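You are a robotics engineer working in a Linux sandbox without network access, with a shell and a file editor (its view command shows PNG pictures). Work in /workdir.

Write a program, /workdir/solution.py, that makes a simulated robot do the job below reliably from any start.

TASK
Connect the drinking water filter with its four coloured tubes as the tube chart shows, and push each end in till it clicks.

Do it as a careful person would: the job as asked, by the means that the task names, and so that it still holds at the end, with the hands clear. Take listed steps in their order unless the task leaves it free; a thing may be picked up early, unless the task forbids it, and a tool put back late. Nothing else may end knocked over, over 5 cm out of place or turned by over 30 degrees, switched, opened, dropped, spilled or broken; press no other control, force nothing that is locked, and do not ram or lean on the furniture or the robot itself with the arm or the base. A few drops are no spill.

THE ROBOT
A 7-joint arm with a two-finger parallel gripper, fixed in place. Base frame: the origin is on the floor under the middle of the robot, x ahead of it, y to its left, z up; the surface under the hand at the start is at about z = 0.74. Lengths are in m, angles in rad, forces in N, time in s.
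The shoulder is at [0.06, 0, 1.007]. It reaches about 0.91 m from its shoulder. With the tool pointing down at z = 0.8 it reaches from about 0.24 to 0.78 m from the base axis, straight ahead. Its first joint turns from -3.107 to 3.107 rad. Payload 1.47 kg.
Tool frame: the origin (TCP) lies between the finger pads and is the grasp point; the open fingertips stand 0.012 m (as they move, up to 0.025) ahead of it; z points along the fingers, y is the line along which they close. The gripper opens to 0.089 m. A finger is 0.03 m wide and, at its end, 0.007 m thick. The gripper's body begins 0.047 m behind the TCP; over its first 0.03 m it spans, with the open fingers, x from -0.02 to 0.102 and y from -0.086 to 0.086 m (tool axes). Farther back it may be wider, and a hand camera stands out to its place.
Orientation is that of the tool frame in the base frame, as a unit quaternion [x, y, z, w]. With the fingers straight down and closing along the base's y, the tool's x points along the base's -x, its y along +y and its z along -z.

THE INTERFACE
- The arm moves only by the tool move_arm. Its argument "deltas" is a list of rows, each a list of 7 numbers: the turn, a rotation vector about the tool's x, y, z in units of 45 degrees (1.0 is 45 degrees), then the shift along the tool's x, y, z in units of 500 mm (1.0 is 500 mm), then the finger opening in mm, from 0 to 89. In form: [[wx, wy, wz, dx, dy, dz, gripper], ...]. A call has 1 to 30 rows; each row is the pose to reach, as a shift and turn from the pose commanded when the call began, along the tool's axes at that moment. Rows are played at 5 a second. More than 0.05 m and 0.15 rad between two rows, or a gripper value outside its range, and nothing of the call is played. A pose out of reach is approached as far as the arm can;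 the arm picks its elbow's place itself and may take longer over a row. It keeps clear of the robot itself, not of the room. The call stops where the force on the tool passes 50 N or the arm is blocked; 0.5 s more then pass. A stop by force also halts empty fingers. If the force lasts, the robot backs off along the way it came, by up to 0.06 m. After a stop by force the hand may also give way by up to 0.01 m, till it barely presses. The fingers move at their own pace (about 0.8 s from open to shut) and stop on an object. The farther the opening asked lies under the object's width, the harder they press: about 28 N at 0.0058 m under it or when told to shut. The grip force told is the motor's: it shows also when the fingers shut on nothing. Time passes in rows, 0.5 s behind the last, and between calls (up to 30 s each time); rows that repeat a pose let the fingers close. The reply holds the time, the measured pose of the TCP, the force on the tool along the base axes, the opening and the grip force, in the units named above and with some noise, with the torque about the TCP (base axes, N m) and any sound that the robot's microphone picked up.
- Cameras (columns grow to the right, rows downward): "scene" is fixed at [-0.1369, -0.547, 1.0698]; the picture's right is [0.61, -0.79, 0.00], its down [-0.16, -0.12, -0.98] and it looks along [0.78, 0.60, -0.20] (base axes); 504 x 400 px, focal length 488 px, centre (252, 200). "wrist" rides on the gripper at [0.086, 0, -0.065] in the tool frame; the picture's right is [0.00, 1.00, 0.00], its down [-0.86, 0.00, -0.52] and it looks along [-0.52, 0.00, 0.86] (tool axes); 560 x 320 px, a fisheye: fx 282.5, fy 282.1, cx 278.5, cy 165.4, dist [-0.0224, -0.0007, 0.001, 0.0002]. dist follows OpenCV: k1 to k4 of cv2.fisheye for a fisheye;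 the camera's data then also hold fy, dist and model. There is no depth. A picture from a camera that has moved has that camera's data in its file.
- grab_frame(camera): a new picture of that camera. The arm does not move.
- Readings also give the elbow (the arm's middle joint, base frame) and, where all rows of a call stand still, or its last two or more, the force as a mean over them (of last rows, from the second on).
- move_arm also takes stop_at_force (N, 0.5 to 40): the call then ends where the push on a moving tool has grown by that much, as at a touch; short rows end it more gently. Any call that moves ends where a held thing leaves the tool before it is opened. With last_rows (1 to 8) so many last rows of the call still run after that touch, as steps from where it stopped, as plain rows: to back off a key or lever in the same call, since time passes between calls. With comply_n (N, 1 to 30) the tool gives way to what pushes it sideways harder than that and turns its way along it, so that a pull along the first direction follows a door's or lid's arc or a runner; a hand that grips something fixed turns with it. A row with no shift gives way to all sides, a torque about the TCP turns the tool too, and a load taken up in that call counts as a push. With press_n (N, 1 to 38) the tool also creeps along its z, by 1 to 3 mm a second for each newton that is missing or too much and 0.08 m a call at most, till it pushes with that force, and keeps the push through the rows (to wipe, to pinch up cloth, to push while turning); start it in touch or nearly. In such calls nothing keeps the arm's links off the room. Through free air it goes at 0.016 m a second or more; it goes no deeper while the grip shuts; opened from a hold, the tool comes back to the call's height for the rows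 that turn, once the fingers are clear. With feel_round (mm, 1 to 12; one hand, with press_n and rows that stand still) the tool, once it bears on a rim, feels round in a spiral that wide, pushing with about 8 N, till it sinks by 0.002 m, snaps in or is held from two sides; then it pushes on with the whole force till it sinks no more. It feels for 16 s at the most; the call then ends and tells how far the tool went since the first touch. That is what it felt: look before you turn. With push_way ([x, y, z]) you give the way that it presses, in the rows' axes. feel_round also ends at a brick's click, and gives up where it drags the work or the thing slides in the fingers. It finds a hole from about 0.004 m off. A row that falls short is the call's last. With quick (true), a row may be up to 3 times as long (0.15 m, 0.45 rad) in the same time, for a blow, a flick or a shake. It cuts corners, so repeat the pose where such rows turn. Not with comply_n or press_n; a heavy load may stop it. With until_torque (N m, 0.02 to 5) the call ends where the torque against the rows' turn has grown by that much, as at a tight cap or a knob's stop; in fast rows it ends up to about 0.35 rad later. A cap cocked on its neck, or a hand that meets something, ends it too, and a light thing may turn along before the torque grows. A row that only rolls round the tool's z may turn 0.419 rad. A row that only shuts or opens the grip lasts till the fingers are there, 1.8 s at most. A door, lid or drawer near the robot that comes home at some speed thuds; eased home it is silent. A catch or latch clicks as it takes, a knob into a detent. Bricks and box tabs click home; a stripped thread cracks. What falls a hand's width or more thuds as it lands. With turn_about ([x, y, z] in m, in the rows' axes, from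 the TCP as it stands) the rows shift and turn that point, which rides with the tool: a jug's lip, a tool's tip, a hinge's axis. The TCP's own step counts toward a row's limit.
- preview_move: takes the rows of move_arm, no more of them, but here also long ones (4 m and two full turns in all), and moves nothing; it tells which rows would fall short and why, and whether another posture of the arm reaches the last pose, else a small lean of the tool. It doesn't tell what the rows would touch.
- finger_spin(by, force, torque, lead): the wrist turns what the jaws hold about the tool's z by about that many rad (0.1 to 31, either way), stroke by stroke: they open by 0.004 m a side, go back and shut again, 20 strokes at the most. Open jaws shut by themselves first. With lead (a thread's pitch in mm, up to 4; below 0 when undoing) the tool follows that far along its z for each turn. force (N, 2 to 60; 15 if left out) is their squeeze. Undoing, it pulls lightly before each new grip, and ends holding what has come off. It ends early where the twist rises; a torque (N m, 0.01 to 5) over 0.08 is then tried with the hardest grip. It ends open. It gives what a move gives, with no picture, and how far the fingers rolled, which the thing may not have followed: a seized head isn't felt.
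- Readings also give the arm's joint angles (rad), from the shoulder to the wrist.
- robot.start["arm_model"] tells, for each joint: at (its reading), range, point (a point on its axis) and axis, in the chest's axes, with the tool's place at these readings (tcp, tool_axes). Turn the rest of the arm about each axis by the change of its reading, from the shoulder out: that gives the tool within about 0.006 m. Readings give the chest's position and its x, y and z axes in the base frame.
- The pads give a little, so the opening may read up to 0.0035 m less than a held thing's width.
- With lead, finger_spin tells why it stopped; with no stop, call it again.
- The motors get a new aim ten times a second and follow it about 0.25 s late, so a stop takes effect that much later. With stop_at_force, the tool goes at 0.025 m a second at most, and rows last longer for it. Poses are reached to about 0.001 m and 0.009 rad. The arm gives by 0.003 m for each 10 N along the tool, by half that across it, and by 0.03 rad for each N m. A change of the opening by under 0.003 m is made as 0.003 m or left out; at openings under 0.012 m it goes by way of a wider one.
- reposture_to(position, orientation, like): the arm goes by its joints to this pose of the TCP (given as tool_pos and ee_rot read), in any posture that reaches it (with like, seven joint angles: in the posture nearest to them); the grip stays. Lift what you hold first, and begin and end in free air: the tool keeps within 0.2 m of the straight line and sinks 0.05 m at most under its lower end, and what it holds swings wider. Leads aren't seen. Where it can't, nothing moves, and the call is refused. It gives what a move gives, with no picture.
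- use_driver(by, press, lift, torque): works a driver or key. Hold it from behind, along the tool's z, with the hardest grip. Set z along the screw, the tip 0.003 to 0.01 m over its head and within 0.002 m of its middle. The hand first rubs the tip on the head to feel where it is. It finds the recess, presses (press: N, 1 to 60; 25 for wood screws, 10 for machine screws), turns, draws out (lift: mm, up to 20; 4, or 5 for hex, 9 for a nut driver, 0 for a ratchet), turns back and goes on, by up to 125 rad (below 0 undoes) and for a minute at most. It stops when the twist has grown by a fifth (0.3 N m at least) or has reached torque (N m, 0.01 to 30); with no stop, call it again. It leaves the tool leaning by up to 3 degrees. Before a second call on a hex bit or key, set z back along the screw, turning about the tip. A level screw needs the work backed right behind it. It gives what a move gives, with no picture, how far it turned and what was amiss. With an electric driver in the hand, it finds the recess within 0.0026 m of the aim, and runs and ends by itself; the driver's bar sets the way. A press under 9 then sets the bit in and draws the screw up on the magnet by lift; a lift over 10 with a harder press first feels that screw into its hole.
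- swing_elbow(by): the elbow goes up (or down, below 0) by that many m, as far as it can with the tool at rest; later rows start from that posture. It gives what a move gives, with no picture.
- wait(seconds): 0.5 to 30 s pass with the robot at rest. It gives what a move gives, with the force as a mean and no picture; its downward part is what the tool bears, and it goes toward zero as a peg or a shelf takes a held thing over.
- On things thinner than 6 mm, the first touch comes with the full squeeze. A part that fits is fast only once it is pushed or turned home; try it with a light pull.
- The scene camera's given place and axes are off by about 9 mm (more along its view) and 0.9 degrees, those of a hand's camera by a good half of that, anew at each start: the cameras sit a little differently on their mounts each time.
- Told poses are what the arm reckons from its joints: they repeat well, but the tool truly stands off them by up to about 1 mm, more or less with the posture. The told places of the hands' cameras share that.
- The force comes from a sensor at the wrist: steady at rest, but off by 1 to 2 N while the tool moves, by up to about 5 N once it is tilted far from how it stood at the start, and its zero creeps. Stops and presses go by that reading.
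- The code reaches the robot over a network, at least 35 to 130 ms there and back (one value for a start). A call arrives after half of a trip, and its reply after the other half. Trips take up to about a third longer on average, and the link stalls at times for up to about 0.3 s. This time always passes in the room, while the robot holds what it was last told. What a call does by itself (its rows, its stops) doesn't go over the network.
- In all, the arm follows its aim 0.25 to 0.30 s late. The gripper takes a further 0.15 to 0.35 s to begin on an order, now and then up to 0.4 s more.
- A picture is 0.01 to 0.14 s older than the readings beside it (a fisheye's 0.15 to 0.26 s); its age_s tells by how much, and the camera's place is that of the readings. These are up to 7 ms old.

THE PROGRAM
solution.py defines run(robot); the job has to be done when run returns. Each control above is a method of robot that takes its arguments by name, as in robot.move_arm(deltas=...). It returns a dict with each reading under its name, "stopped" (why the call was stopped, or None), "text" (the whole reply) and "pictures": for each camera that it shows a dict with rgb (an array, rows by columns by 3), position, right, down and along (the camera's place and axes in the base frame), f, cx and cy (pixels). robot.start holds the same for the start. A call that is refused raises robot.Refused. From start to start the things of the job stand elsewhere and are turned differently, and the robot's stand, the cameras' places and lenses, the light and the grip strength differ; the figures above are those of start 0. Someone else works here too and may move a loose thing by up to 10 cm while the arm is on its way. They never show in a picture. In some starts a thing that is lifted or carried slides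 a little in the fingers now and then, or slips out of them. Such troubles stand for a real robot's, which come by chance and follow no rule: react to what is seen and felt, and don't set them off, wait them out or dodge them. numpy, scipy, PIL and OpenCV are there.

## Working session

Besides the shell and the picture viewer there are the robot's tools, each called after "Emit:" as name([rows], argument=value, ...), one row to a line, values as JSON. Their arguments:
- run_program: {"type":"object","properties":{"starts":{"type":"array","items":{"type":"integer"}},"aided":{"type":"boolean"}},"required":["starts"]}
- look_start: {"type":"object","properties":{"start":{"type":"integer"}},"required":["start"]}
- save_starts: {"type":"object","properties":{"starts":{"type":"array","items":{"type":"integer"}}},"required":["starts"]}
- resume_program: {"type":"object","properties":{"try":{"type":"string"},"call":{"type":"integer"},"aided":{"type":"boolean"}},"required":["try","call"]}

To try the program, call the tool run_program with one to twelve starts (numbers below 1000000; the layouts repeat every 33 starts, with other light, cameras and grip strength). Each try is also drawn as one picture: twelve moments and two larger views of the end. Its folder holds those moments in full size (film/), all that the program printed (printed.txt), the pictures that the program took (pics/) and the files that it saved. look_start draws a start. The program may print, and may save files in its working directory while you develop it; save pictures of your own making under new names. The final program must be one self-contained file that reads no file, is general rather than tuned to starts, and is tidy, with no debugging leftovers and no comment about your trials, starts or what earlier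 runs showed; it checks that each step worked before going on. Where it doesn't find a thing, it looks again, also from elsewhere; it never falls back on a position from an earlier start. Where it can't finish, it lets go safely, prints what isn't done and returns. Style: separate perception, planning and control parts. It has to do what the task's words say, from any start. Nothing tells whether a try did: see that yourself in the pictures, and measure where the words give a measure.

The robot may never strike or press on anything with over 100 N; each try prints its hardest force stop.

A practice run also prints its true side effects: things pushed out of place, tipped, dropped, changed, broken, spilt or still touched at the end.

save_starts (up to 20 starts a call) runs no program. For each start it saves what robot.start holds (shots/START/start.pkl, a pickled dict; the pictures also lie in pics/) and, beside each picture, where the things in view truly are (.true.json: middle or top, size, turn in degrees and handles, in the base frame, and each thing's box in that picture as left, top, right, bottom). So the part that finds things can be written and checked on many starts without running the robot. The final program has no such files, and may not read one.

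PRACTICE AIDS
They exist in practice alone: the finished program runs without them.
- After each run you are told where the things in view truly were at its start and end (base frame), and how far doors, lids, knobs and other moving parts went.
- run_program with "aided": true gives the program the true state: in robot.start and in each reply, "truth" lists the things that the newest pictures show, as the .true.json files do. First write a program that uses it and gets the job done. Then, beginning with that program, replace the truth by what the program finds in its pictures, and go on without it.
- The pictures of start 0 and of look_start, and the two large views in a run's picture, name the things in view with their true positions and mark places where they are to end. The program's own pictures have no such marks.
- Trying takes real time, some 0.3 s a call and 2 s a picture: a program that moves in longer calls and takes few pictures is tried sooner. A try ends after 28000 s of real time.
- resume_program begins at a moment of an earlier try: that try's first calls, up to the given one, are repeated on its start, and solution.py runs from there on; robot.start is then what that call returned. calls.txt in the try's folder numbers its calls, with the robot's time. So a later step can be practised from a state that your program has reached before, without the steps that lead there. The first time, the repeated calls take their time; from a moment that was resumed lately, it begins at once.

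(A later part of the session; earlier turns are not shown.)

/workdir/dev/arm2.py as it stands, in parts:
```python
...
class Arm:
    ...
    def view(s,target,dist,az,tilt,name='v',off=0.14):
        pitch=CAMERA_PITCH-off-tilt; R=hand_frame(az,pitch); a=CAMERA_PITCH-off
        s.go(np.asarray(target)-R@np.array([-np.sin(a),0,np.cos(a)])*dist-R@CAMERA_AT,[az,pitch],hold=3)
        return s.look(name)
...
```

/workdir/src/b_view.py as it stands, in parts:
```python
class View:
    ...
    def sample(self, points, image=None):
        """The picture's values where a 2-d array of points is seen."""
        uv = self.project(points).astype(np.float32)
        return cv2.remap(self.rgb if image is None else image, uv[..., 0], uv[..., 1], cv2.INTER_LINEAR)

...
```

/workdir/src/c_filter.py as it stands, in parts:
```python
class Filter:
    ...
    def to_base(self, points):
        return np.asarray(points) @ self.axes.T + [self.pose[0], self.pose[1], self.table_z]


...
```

View /workdir/viz/a.png

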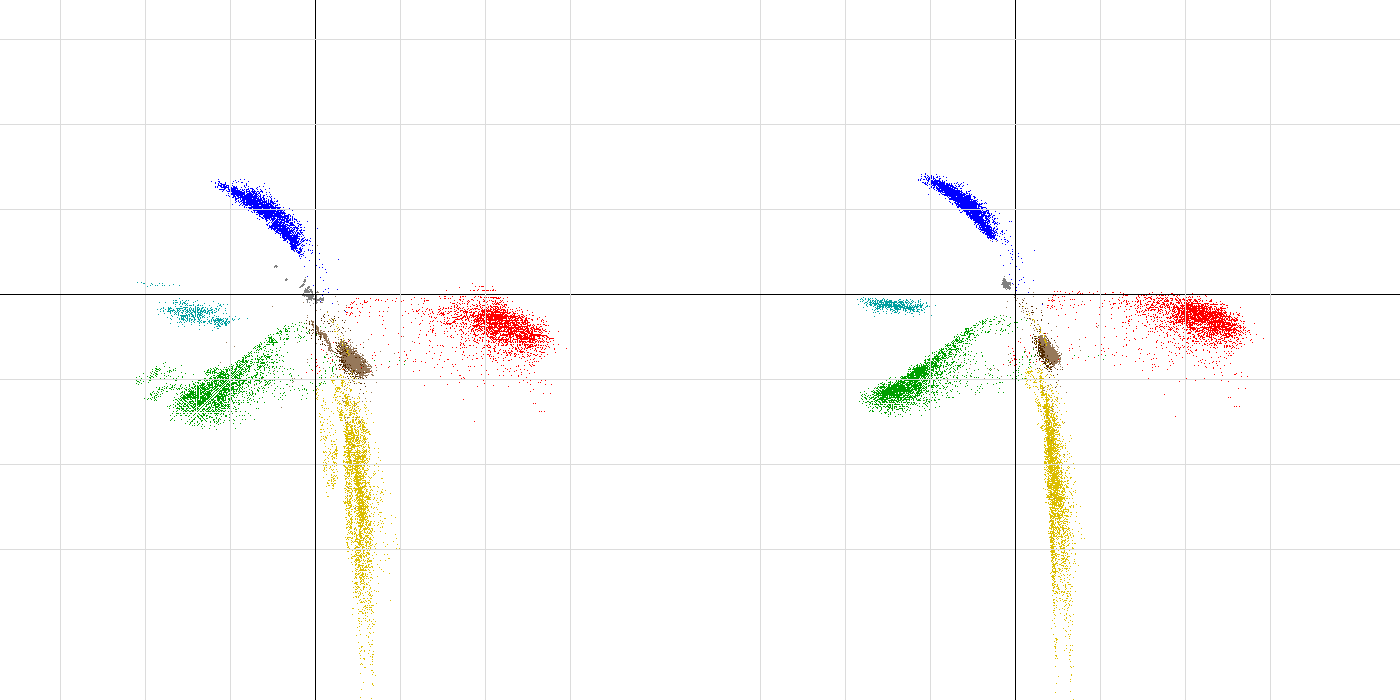

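```bash
cd /workdir; cat > src/d_colour.py <<'E'
def white_balance(view, filter_):
    """The camera's colour cast, read off the white caps of the cartridges."""
    caps = [[(row + dx, side * y, 0.062) for y in np.linspace(0.06, 0.105, 16) for dx in (-0.01, 0.0, 0.01)]
            for row in (-0.072, 0.0, 0.072) for side in (1, -1)]
    pixels = view.sample(filter_.to_base(caps)).reshape(-1, 3).astype(float) + 1
    pixels = pixels[pixels.max(1) < 252]
    white = pixels[pixels.sum(1) >= np.percentile(pixels.sum(1), 65)]
    return np.median(white / white[:, 1:2], axis=0)


def colour_share(rgb, colour):
    """From 0 to 1: how surely white-balanced pixels have a tube's colour."""
    logs = np.log(rgb + 5.0)
    red, blue = logs[..., 0] - logs[..., 1], logs[..., 2] - logs[..., 1]
    if colour == "red":
        margin = np.minimum(red - 0.55, red + blue - 0.15) / 0.4
    elif colour == "yellow":
        margin = np.minimum((-blue - 0.42 - 0.7 * np.maximum(red, 0.15)) / 0.3, (red + 0.12) / 0.15)
    elif colour == "green":
        margin = np.minimum((-red - 0.13) / 0.25, (0.3 * red - blue - 0.03) / 0.1)
    else:
        margin = np.minimum(blue - 0.22, blue - red - 0.3) / 0.25
    return np.clip(0.5 + margin, 0, 1).astype(np.float32)

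E
cat src/a_head.py src/b_view.py src/c_filter.py src/d_colour.py > lib.py
cat > t7.py <<'E'
import lib as S, pickle, numpy as np, cv2, json,glob,io,contextlib
def pic(f):
    d=pickle.load(open(f,'rb')); return d['pic'] if 'pic' in d else d['pictures']['wrist']
g4=np.array([1.02,1,.97])
L=[('runs/008_start4/011_held_wrist.pkl',g4),('runs/008_start4/023_out_wrist.pkl',g4),('runs/004_start4/e3_wrist.pkl',g4),('runs/005_start0/c5_wrist.pkl',[1.03,1,.92]),('shots/26/start.pkl',[.84,1,1.1]),('shots/8/start.pkl',[1.05,1,.95]),('shots/16/start.pkl',[1.1,1,.92]),('shots/12/start.pkl',[1.04,1,.92]),('shots/20/start.pkl',[1.08,1,.92]),('shots/5/start.pkl',[.99,1,.96]),('shots/33/start.pkl',[.9,1,1.02]),('shots/11/start.pkl',[1.03,1,.93])]
C={'red':(255,0,0),'yellow':(255,255,0),'green':(0,255,0),'blue':(60,60,255)}
ims=[]
for f,g in L:
    rgb=pic(f)['rgb']/np.array(g); o=np.repeat(rgb.mean(-1,keepdims=True),3,-1)*0.4
    for c in C:
        m=S.colour_share(rgb,c)[...,None]; o=o*(1-m)+m*np.array(C[c])
    ims.append(o.astype(np.uint8))
cv2.imwrite('viz/a.png',np.vstack([np.hstack(ims[i:i+3]) for i in range(0,12,3)])[...,::-1])
E
python3 t7.py
```

```text
(no output)
```

View /workdir/viz/a.png

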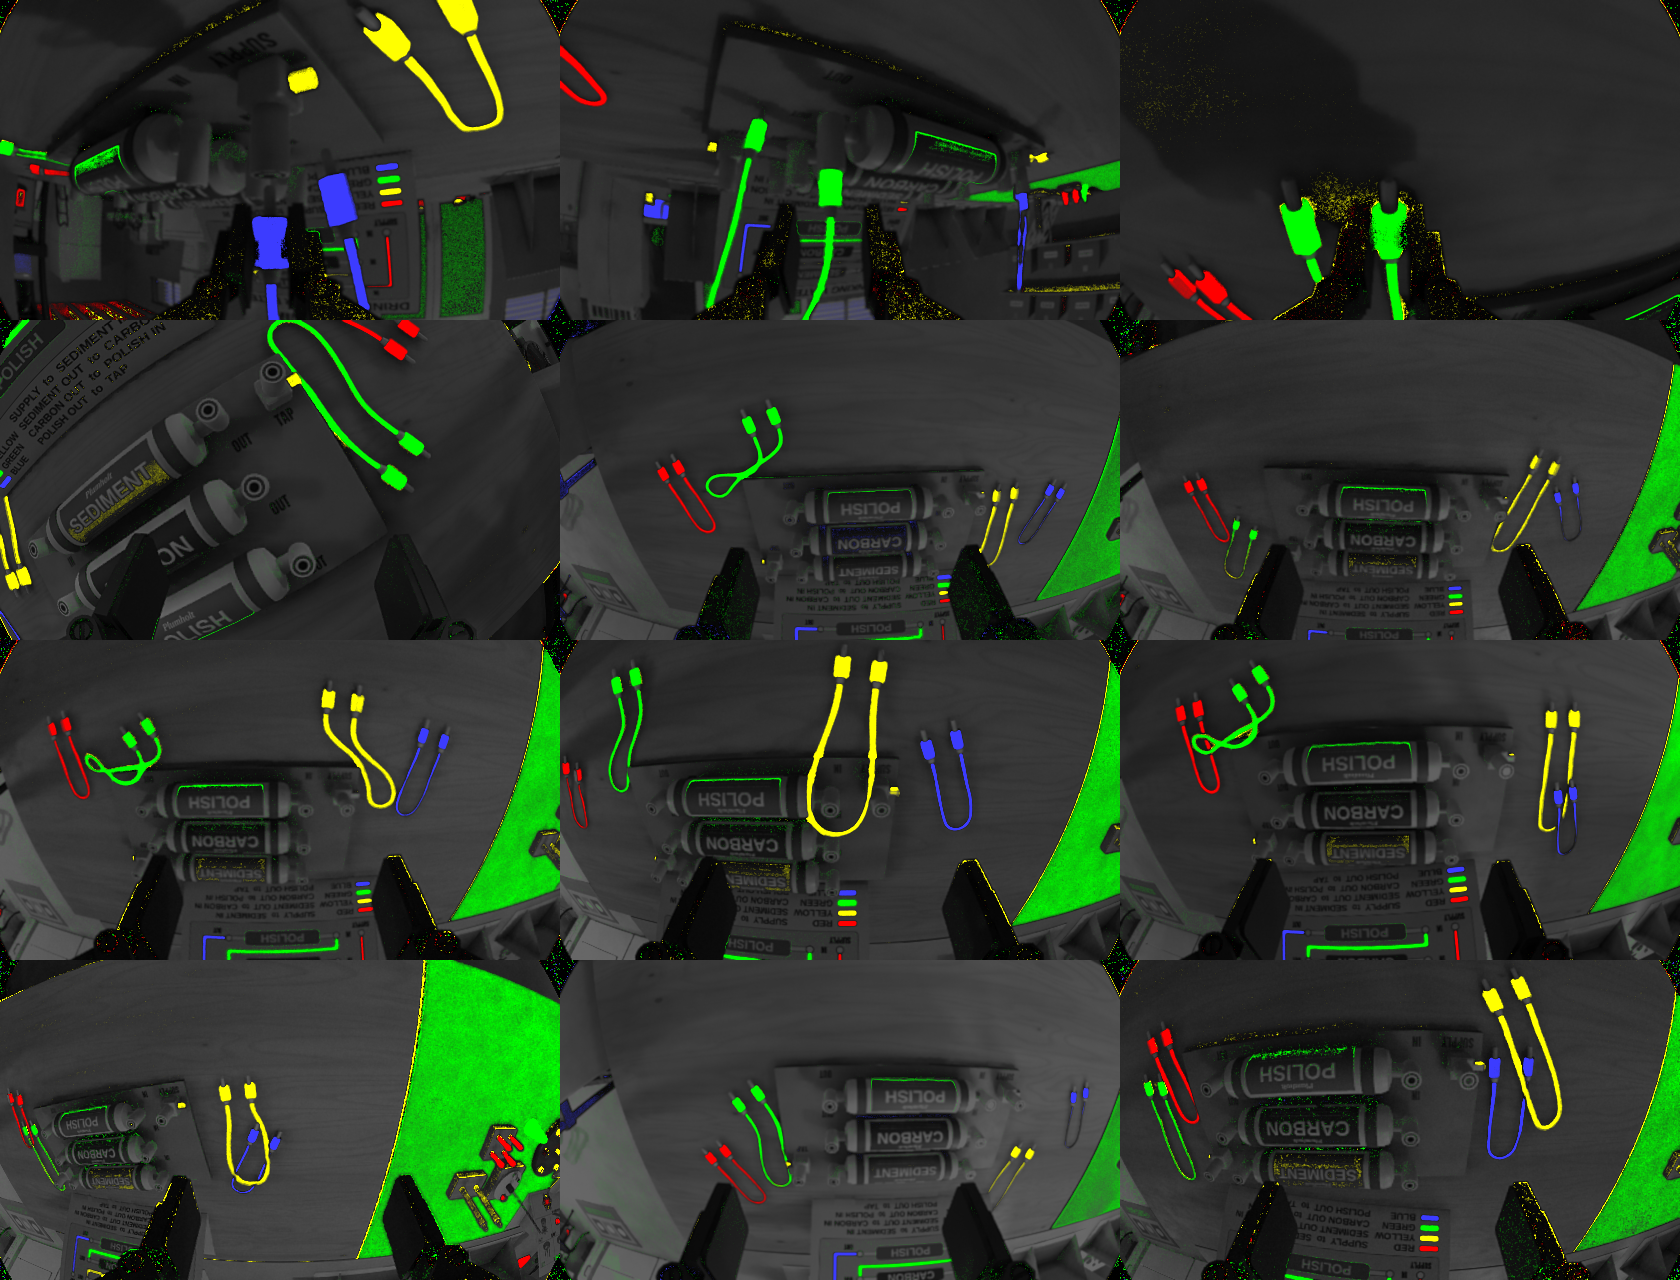

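```bash
cd /workdir && ls . src dev runs && cat src/a_head.py src/b_view.py
```

```text
.:
dev
lib.py
mont.py
pics
pk.py
runs
shots
solution.py
src
start0
summ.py
t1.py
t2.py
t3.py
t4.py
t5.py
t6.py
t7.py
viz

dev:
arm2.py
base.py
cam.py
e1.py
e2.py
e3.py

runs:
004_start4
005_start0
006_start4
007_start4
008_start4

src:
a_head.py
b_view.py
c_filter.py
d_colour.py
import numpy as np
import cv2
from scipy.optimize import least_squares
from scipy.spatial.transform import Rotation

UP = np.array([0.0, 0.0, 1.0])
TABLE_Z = 0.74

PORTS = {
    "SUPPLY": (-0.072, 0.185), "POLISH IN": (-0.072, 0.125), "CARBON IN": (0.0, 0.125),
    "SEDIMENT IN": (0.072, 0.125), "POLISH OUT": (-0.072, -0.125), "CARBON OUT": (0.0, -0.125),
    "SEDIMENT OUT": (0.072, -0.125), "TAP": (0.072, -0.185),
}
PORT_HEIGHT = 0.0763
CAMERA_AT = np.array([0.086, 0.0, -0.065])
CAMERA_PITCH = np.radians(31.2)


def unit(v):
    v = np.asarray(v, float)
    return v / (np.linalg.norm(v, axis=-1, keepdims=True) + 1e-12)


def wrap(angle):
    return (angle + np.pi) % (2 * np.pi) - np.pi


def heading(azimuth):
    return np.array([np.cos(azimuth), np.sin(azimuth), 0.0])


def turn(vector):
    return Rotation.from_rotvec(vector).as_matrix()


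def hand_frame(azimuth, pitch=0.0, roll=0.0):
    """Tool axes with the camera towards `azimuth`; a positive pitch raises the camera."""
    return Rotation.from_euler("ZYX", [azimuth, -pitch, np.pi + roll]).as_matrix()


def hand_angles(frame):
    azimuth, pitch, roll = Rotation.from_matrix(frame).as_euler("ZYX")
    return np.array([azimuth, -pitch, wrap(roll - np.pi)])

class View:
    """One picture with its camera's pose, corrected for the error of the camera's mount."""

    def __init__(self, picture, mount=np.zeros(6)):
        self.rgb = picture["rgb"]
        left, _, right = np.linalg.svd(np.column_stack([picture[k] for k in ("right", "down", "along")]))
        self.told_axes, self.told_place = left @ right, np.array(picture["position"], float)
        self.focal = np.array([picture["f"], picture.get("fy", picture["f"])])
        self.centre = np.array([picture["cx"], picture["cy"]])
        self.dist = picture.get("dist")
        self.remount(mount)

    def remount(self, mount):
        self.place = self.told_place + self.told_axes @ mount[:3]
        self.axes = self.told_axes @ turn(mount[3:])

    def _stretch(self, angle):
        a2, k = angle * angle, self.dist
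        return 1 + a2 * (k[0] + a2 * (k[1] + a2 * (k[2] + a2 * k[3])))

    def project(self, points):
        q = (np.asarray(points) - self.place) @ self.axes
        if self.dist is None:
            return q[..., :2] / np.maximum(q[..., 2:], 1e-3) * self.focal + self.centre
        radius = np.hypot(q[..., 0], q[..., 1]) + 1e-12
        angle = np.arctan2(radius, q[..., 2])
        return q[..., :2] * (angle * self._stretch(angle) / radius)[..., None] * self.focal + self.centre

    def ray(self, pixels):
        m = (np.asarray(pixels, float) - self.centre) / self.focal
        if self.dist is None:
            return unit(np.concatenate([m, np.ones_like(m[..., :1])], -1)) @ self.axes.T
        radius = np.linalg.norm(m, axis=-1) + 1e-12
        angle = radius
        for _ in range(6):
            angle = radius / self._stretch(angle)
        local = np.concatenate([m * (np.sin(angle) / radius)[..., None], np.cos(angle)[..., None]], -1)
        return local @ self.axes.T

    def on_level(self, pixels, z):
        ray = self.ray(pixels)
        return self.place + ray * ((z - self.place[2]) / np.minimum(ray[..., 2], -1e-3))[..., None]

    def sample(self, points, image=None):
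        """The picture's values where a 2-d array of points is seen."""
        uv = self.project(points).astype(np.float32)
        return cv2.remap(self.rgb if image is None else image, uv[..., 0], uv[..., 1], cv2.INTER_LINEAR)

    def plan(self, xs, ys, z, image=None):
        """The picture as a map of the level z."""
        x, y = np.meshgrid(xs, ys, indexing="ij")
        return self.sample(np.stack([x, y, np.full_like(x, z)], -1), image)
```

```bash
cd /workdir && cat src/c_filter.py src/d_colour.py
```

```text
class Filter:
    """Where the filter stands: middle of the port tops, and turn about the vertical."""

    def __init__(self, pose):
        self.pose = np.array(pose, float)
        self.axes = turn(UP * self.pose[3])
        self.table_z = self.pose[2] - PORT_HEIGHT

    def port(self, name):
        return self.pose[:3] + self.axes[:, :2] @ PORTS[name]

    def to_local(self, points):
        """Points in the filter's axes, with z counted from the table."""
        return (points - [self.pose[0], self.pose[1], self.table_z]) @ self.axes

    def to_base(self, points):
        return np.asarray(points) @ self.axes.T + [self.pose[0], self.pose[1], self.table_z]


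def ring_response(grey, step):
    """How well each place of a map matches a port's bullseye; its glinting middle is left out."""
    half = int(0.0098 / step)
    radius = np.hypot(*np.mgrid[-half:half + 1, -half:half + 1]) * step
    pattern = np.where((radius < 0.0038) | ((radius > 0.0058) & (radius < 0.0082)), 0.3, 1.0)
    pattern = cv2.GaussianBlur(pattern.astype(np.float32), (0, 0), 0.0005 / step)
    mask = ((radius > 0.004) & (radius < 0.0094)).astype(np.float32)
    pattern = (pattern - pattern[mask > 0].mean()) * mask
    mean = cv2.filter2D(grey, -1, mask / mask.sum())
    spread = cv2.filter2D(grey * grey, -1, mask / mask.sum()) - mean * mean
    return cv2.filter2D(grey, -1, pattern) / np.sqrt((np.maximum(spread, 0) + 9) * mask.sum() * (pattern ** 2).sum())


def find_ring(view, near, reach):
    """Pixel of the bullseye within `reach` of a point, or None."""
    if unit(view.place - near)[2] < 0.5:
        return None
    step, rim = 0.0004, 25
    grid = np.arange(-int(reach / step) - rim, int(reach / step) + rim + 1) * step
    grey = view.plan(near[0] + grid, near[1] + grid, near[2]).astype(np.float32).mean(-1)
    score = ring_response(grey, step)
    inner = score[rim:-rim, rim:-rim]
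    i, j = np.array(np.unravel_index(inner.argmax(), inner.shape)) + rim
    if score[i, j] < 0.68 or score[i, j] < score[i - 1:i + 2, j - 1:j + 2].max():
        return None
    shift = [0.5 * (a - c) / (a - 2 * b + c - 1e-9) for a, b, c in (score[i - 1:i + 2, j], score[i, j - 1:j + 2])]
    return view.project(near + [grid[i] + shift[0] * step, grid[j] + shift[1] * step, 0.0])


def cartridge_pattern(yaw, step):
    """Brightness and tealness of the three cartridges seen from above, each with a mean of zero."""
    half = int(0.15 / step)
    grid = np.moveaxis(np.mgrid[-half:half + 1, -half:half + 1], 0, -1) * step @ turn(UP * yaw)[:2, :2]
    across, along = grid[..., 0], np.abs(grid[..., 1])
    inside = (np.abs(across) < 0.095) & (along < 0.112)
    bright, teal = np.full(across.shape, 0.3), np.zeros(across.shape)
    for row, label_bright, label_teal in ((-0.072, 0.55, 1.0), (0.0, 0.35, 0.0), (0.072, 0.45, -0.4)):
        body = (np.abs(across - row) < 0.025) & (along < 0.103)
        bright[body & ((along < 0.074) | (along > 0.088))] = 0.9
        label = body & (along < 0.066) & (across - row < 0.015)
        bright[label], teal[label] = label_bright, label_teal
    layers = [(cv2.GaussianBlur(p, (0, 0), 1.0) - p[inside].mean()) * inside for p in (bright, teal)]
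    return [(p / np.linalg.norm(p)).astype(np.float32) for p in layers], (inside / inside.sum()).astype(np.float32)


def search_filter(view, table_z=TABLE_Z):
    """The filter's rough place from the pattern of its cartridges, or None."""
    step = 0.003
    xs, ys = np.arange(0.15, 1.0, step), np.arange(-0.55, 0.6, step)
    picture = view.plan(xs, ys, table_z + 0.062, cv2.GaussianBlur(view.rgb, (0, 0), 1.2)).astype(np.float32)
    layers = (picture.mean(-1) / 255, (picture[..., 1] - picture[..., 0]) / (picture[..., :2].sum(-1) + 30))
    best_score, best_pose = 0.0, None
    for yaw in np.radians(np.arange(-60, 61, 3)):
        patterns, window = cartridge_pattern(yaw, step)
        score = 1.0
        for layer, pattern in zip(layers, patterns):
            spread = cv2.filter2D(layer * layer, -1, window) - cv2.filter2D(layer, -1, window) ** 2
            scale = np.sqrt((np.maximum(spread, 0) + 0.03 ** 2) * np.count_nonzero(window))
            score = score * np.maximum(cv2.filter2D(layer, -1, pattern) / scale, 0)
        i, j = np.unravel_index(score.argmax(), score.shape)
        if score[i, j] > best_score:
            best_score, best_pose = score[i, j], [xs[i], ys[j], table_z + PORT_HEIGHT, yaw]
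    print("search", round(float(best_score), 2), np.round(best_pose, 3))  #DBG
    return Filter(best_pose) if best_score > 0.2 else None


def sight_rings(views, unit_pose, reach):
    """(view, port, pixel) for each bullseye seen near where the filter's pose puts it."""
    sightings = [(view, name, find_ring(view, unit_pose.port(name), reach)) for view in views for name in PORTS]
    return [s for s in sightings if s[2] is not None]


def calibrate(views, rough):
    """Fit the hand camera's mount and the filter's pose to the bullseyes in several views."""
    x = np.concatenate([np.zeros(6), rough.pose])
    prior = np.array([0.005] * 3 + [0.009] * 3)
    for reach in (0.02, 0.006, 0.003):
        sightings = sight_rings(views, Filter(x[6:]), reach)
        if len(sightings) < 12:
            return None

        def misfit(x):
            for view in views:
                view.remount(x[:6])
            pose = Filter(x[6:])
            pixels = [view.project(pose.port(name)) - pixel for view, name, pixel in sightings]
            return np.concatenate(pixels + [0.3 * x[:6] / prior, [0.3 * (pose.table_z - TABLE_Z) / 0.002]])

        x = least_squares(misfit, x, loss="cauchy", f_scale=1.0 if reach < 0.01 else 3.0, x_scale=0.001).x
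        errors = np.linalg.norm(misfit(x)[:-7].reshape(-1, 2), axis=1)
    print("cal", len(errors), np.round(np.sqrt(np.mean(errors**2)), 2), np.round(errors.max(), 2), np.round(x[:6] * 1000, 1), np.round(x[6:], 4))  #DBG
    return (x[:6], Filter(x[6:])) if np.sum(errors < 1.0) >= 12 else None

def white_balance(view, filter_):
    """The camera's colour cast, read off the white caps of the cartridges."""
    caps = [[(row + dx, side * y, 0.062) for y in np.linspace(0.06, 0.105, 16) for dx in (-0.01, 0.0, 0.01)]
            for row in (-0.072, 0.0, 0.072) for side in (1, -1)]
    pixels = view.sample(filter_.to_base(caps)).reshape(-1, 3).astype(float) + 1
    pixels = pixels[pixels.max(1) < 252]
    white = pixels[pixels.sum(1) >= np.percentile(pixels.sum(1), 65)]
    return np.median(white / white[:, 1:2], axis=0)


def colour_share(rgb, colour):
    """From 0 to 1: how surely white-balanced pixels have a tube's colour."""
    logs = np.log(rgb + 5.0)
    red, blue = logs[..., 0] - logs[..., 1], logs[..., 2] - logs[..., 1]
    if colour == "red":
        margin = np.minimum(red - 0.55, red + blue - 0.15) / 0.4
    elif colour == "yellow":
        margin = np.minimum((-blue - 0.42 - 0.7 * np.maximum(red, 0.15)) / 0.3, (red + 0.12) / 0.15)
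    elif colour == "green":
        margin = np.minimum((-red - 0.13) / 0.25, (0.3 * red - blue - 0.03) / 0.1)
    else:
        margin = np.minimum(blue - 0.22, blue - red - 0.3) / 0.25
    return np.clip(0.5 + margin, 0, 1).astype(np.float32)
```

```bash
cd /workdir && cat dev/arm2.py dev/e3.py; cat summ.py; cat mont.py pk.py
```

```text
import pickle, time
np.set_printoptions(suppress=True, precision=4, linewidth=200)
class Arm:
    def __init__(s, robot):
        s.robot=robot; s.take(robot.start); s.sync(); s.grip=min(89,robot.start['gripper_width']*1000); s.mount=np.zeros(6); s.n=0
        if robot.start['grip_force']>10: s.grip=0
    def take(s,r):
        s.last=r; s.p=np.array(r['tool_pos'],float); s.R=Rotation.from_quat(r['ee_rot']).as_matrix(); s.q=np.array(r['joint angles']); return r
    def sync(s):
        s.cp=s.p.copy(); s.cR=s.R.copy()
    def angles(s):
        a=hand_angles(s.cR); guess=s.q[0]+s.q[2]*np.cos(s.q[1])-s.q[6]+s.q[4]*np.cos(s.q[5])*-1
        th=np.arctan2(s.cp[1],s.cp[0]-0.06)
        rel=wrap(a[0]-th)
        if abs(rel)>1.8 and rel*s.q[6]>0: rel-=np.sign(rel)*2*np.pi
        a[0]=th+rel; return a
    def play(s,poses,**kw):
        for i in range(0,len(poses),30):
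            part=poses[i:i+30]
            rows=[[float(v) for v in (*(Rotation.from_matrix(s.cR.T@R).as_rotvec()/(np.pi/4)),*(s.cR.T@(p-s.cp)/0.5),s.grip)] for p,R in part]
            r=s.take(s.robot.move_arm(deltas=rows,**kw)); s.cp,s.cR=part[-1]
            err=(s.p-s.cp)*1000; ea=Rotation.from_matrix(s.R.T@s.cR).magnitude()
            extra=[l for l in r['text'].split('\n') if l.split(':')[0] not in ('t','mean force','tool_pos','ee_rot','contact_force','ft_torque','gripper_width','grip_force','joint angles','elbow','chest position','chest axes',"joints allow a turn about the tool's z of")]
            print('t=%.1f'%r['t'],s.p,'err',np.round(err,1),'%.3f'%ea,'F',r['contact_force'],'w',r['gripper_width'],'q',np.round(s.q,1),'el',r['elbow'][2],extra)
            if r['stopped'] or np.linalg.norm(err)>6 or ea>0.06 or 'press_n' in kw:
                s.sync(); break
        return r
    def go(s,p=None,ang=None,grip=None,step=0.04,dturn=0.12,hold=0,pivot=np.zeros(3),**kw):
        a0=s.angles(); a1=a0 if ang is None else np.r_[ang,0,0][:3]
        p0=s.cp+s.cR@pivot; p=p0 if p is None else np.asarray(p,float)
        if grip is not None: s.grip=grip
        n=int(max(1,np.ceil(np.linalg.norm(p-p0)/step),np.ceil(np.abs(a1-a0).sum()/dturn)))
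        poses=[]
        for k in range(1,n+1):
            R=hand_frame(*(a0+(a1-a0)*k/n)); poses.append((p0+(p-p0)*k/n-R@pivot,R))
        return s.play(poses+[poses[-1]]*hold,**kw)
    def look(s,name=None,cam='wrist'):
        r=s.robot.grab_frame(camera=cam); pic=dict(r['pictures'][cam])
        s.n+=1
        pickle.dump({'pic':pic,'p':s.p,'R':s.R,'truth':r.get('truth'),'q':s.q,'w':s.last['gripper_width'],'mount':s.mount},open(f'{s.n:03d}_{name}_{cam}.pkl','wb'))
        s.truth=r.get('truth')
        return View(pic,s.mount if cam=='wrist' else np.zeros(6))
    def view(s,target,dist,az,tilt,name='v',off=0.14):
        pitch=CAMERA_PITCH-off-tilt; R=hand_frame(az,pitch); a=CAMERA_PITCH-off
        s.go(np.asarray(target)-R@np.array([-np.sin(a),0,np.cos(a)])*dist-R@CAMERA_AT,[az,pitch],hold=3)
        return s.look(name)
def survey(a):
    r=np.radians
    sg=1 if a.angles()[0]>0 else -1
    v=[a.view([0.6,0.03,0.816],0.34,sg*r(140),r(15))]
    F=search_filter(v[0]); print(F.pose)
    for y,d,az,t in [(0.14,0.2,140,35),(0.14,0.17,60,5),(0.0,0.21,0,5),(-0.14,0.17,-60,5),(-0.14,0.2,-140,35)]:
        v.append(a.view(F.to_base([0,sg*y,0.076]),d,sg*r(az),r(t)))
    a.mount,F=calibrate(v,F)
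    return F
def true_ends(T,col):
    out=[]
    for e in T:
        if e['name']==col+' tube end':
            y=np.radians(e['yaw']-90); out.append((np.array(e['centre']),y))
    return out

def grasp_point(al,clear=0.001):
    d=np.array([-np.cos(al),0,np.sin(al)]); e=np.array([np.sin(al),0,np.cos(al)]); o=0.0074-clear
    return np.array([-0.015,0,0.025])-o*d+((o+0.0066)*np.tan(al)+0.002)*e
def ends(a,col):
    print([(e['centre'],e.get('yaw'),e.get('tilt')) for e in a.truth if e['name']==col+' tube end'])
def run(robot):
    r=np.radians
    a=Arm(robot); T=robot.start['truth']
    F=survey(a)
    for col,port,psi,k in (('blue','SUPPLY',150,0),('green','POLISH OUT',-150,1)):
        al=r(45); G=grasp_point(al)
        c,az=sorted(true_ends(T,col),key=lambda e:e[0][1])[k]; az=az%(2*np.pi)-2*np.pi*k; c[2]=0.7474
        s=c+heading(az)*0.0045
        a.go([0.4,0.2*(1-2*k),1.1],[1.5*(1-2*k),0]); a.go(s+[0.05,0,0.15],[az,np.pi/2-al],grip=32,pivot=G)
        a.go(s+[0,0,0.02],pivot=G)
        a.go(s,pivot=G,hold=2,step=0.01)
        a.go(grip=0,hold=4); a.look('held')
        a.go(s+[0,0,0.3],pivot=G,hold=2); a.look('held','scene'); ends(a,col)
        P=F.port(port)
        a.go(P+[-0.05,0.0,0.2],[r(psi),-al],pivot=G,hold=4); a.look('held'); a.look('held','scene'); ends(a,col)
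        a.go(P+[0,0,0.1],pivot=G,hold=1)
        a.go(P+[0,0,0.021],pivot=G,hold=4,step=0.02); a.look('held'); a.look('held','scene'); ends(a,col); print(P)
        for k in range(14):
            a.go(P+[0,0,0.016-k*0.002],pivot=G,hold=1)
            if a.last['contact_force'][2]>35: break
        a.look('in'); ends(a,col)
        a.sync(); a.go(grip=30,hold=3); a.go(a.cp-a.cR[:,2]*0.08,hold=3); a.look('out'); a.look('out','scene'); ends(a,col)
        a.go(a.cp+[0,0,0.2])
import json,pickle,numpy as np
for s in range(36):
    T={}
    for c in('scene','wrist'):
        for t in json.load(open(f'shots/{s}/pics/000_{c}.true.json'))['things']:
            T[(t['name'],tuple(t['centre']))]=t
    st=pickle.load(open(f'shots/{s}/start.pkl','rb'))
    d=[{'centre':0,'yaw':0}]
    f=([t for t in T.values() if 'filter' in t['name']]+d)[0]; ch=([t for t in T.values() if 'chart' in t['name']]+d)[0]
    print(s,'tool',np.round(st['tool_pos'],2),'F',f['centre'],f['yaw'],'C',ch['centre'],ch['yaw'],'|',' '.join(f"{t['name'][0]}({t['centre'][0]:.2f},{t['centre'][1]:.2f},{t.get('yaw',0):.0f})"+('' if t['centre'][2]<0.7495 else f"z{t['centre'][2]}") for t in T.values() if 'end' in t['name']))
import sys, cv2, numpy as np
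def mont(files, cols, scale, out):
    ims=[cv2.resize(cv2.imread(f),None,fx=scale,fy=scale,interpolation=cv2.INTER_CUBIC) for f in files]
    h=max(i.shape[0] for i in ims); w=max(i.shape[1] for i in ims)
    rows=(len(ims)+cols-1)//cols
    M=np.zeros((rows*h,cols*w,3),np.uint8)
    for k,i in enumerate(ims):
        M[k//cols*h:k//cols*h+i.shape[0],k%cols*w:k%cols*w+i.shape[1]]=i
    cv2.imwrite(out,M)
if __name__=='__main__':
    mont(sys.argv[4:],int(sys.argv[2]),float(sys.argv[3]),sys.argv[1])
import sys,glob,pickle,cv2,numpy as np
# pk.py out cols scale files...
out,cols,sc=sys.argv[1],int(sys.argv[2]),float(sys.argv[3])
ims=[]
for f in sys.argv[4:]:
    im=cv2.resize(pickle.load(open(f,'rb'))['pic']['rgb'][...,::-1].copy(),None,fx=sc,fy=sc,interpolation=cv2.INTER_CUBIC)
    cv2.putText(im,f.split('/')[-1][:-4],(3,14),0,0.5,(255,0,255),1); ims.append(im)
h=max(i.shape[0] for i in ims); w=max(i.shape[1] for i in ims); rows=(len(ims)+cols-1)//cols
M=np.zeros((rows*h,cols*w,3),np.uint8)
for k,i in enumerate(ims): M[k//cols*h:k//cols*h+i.shape[0],k%cols*w:k%cols*w+i.shape[1]]=i
cv2.imwrite(out,M)
```

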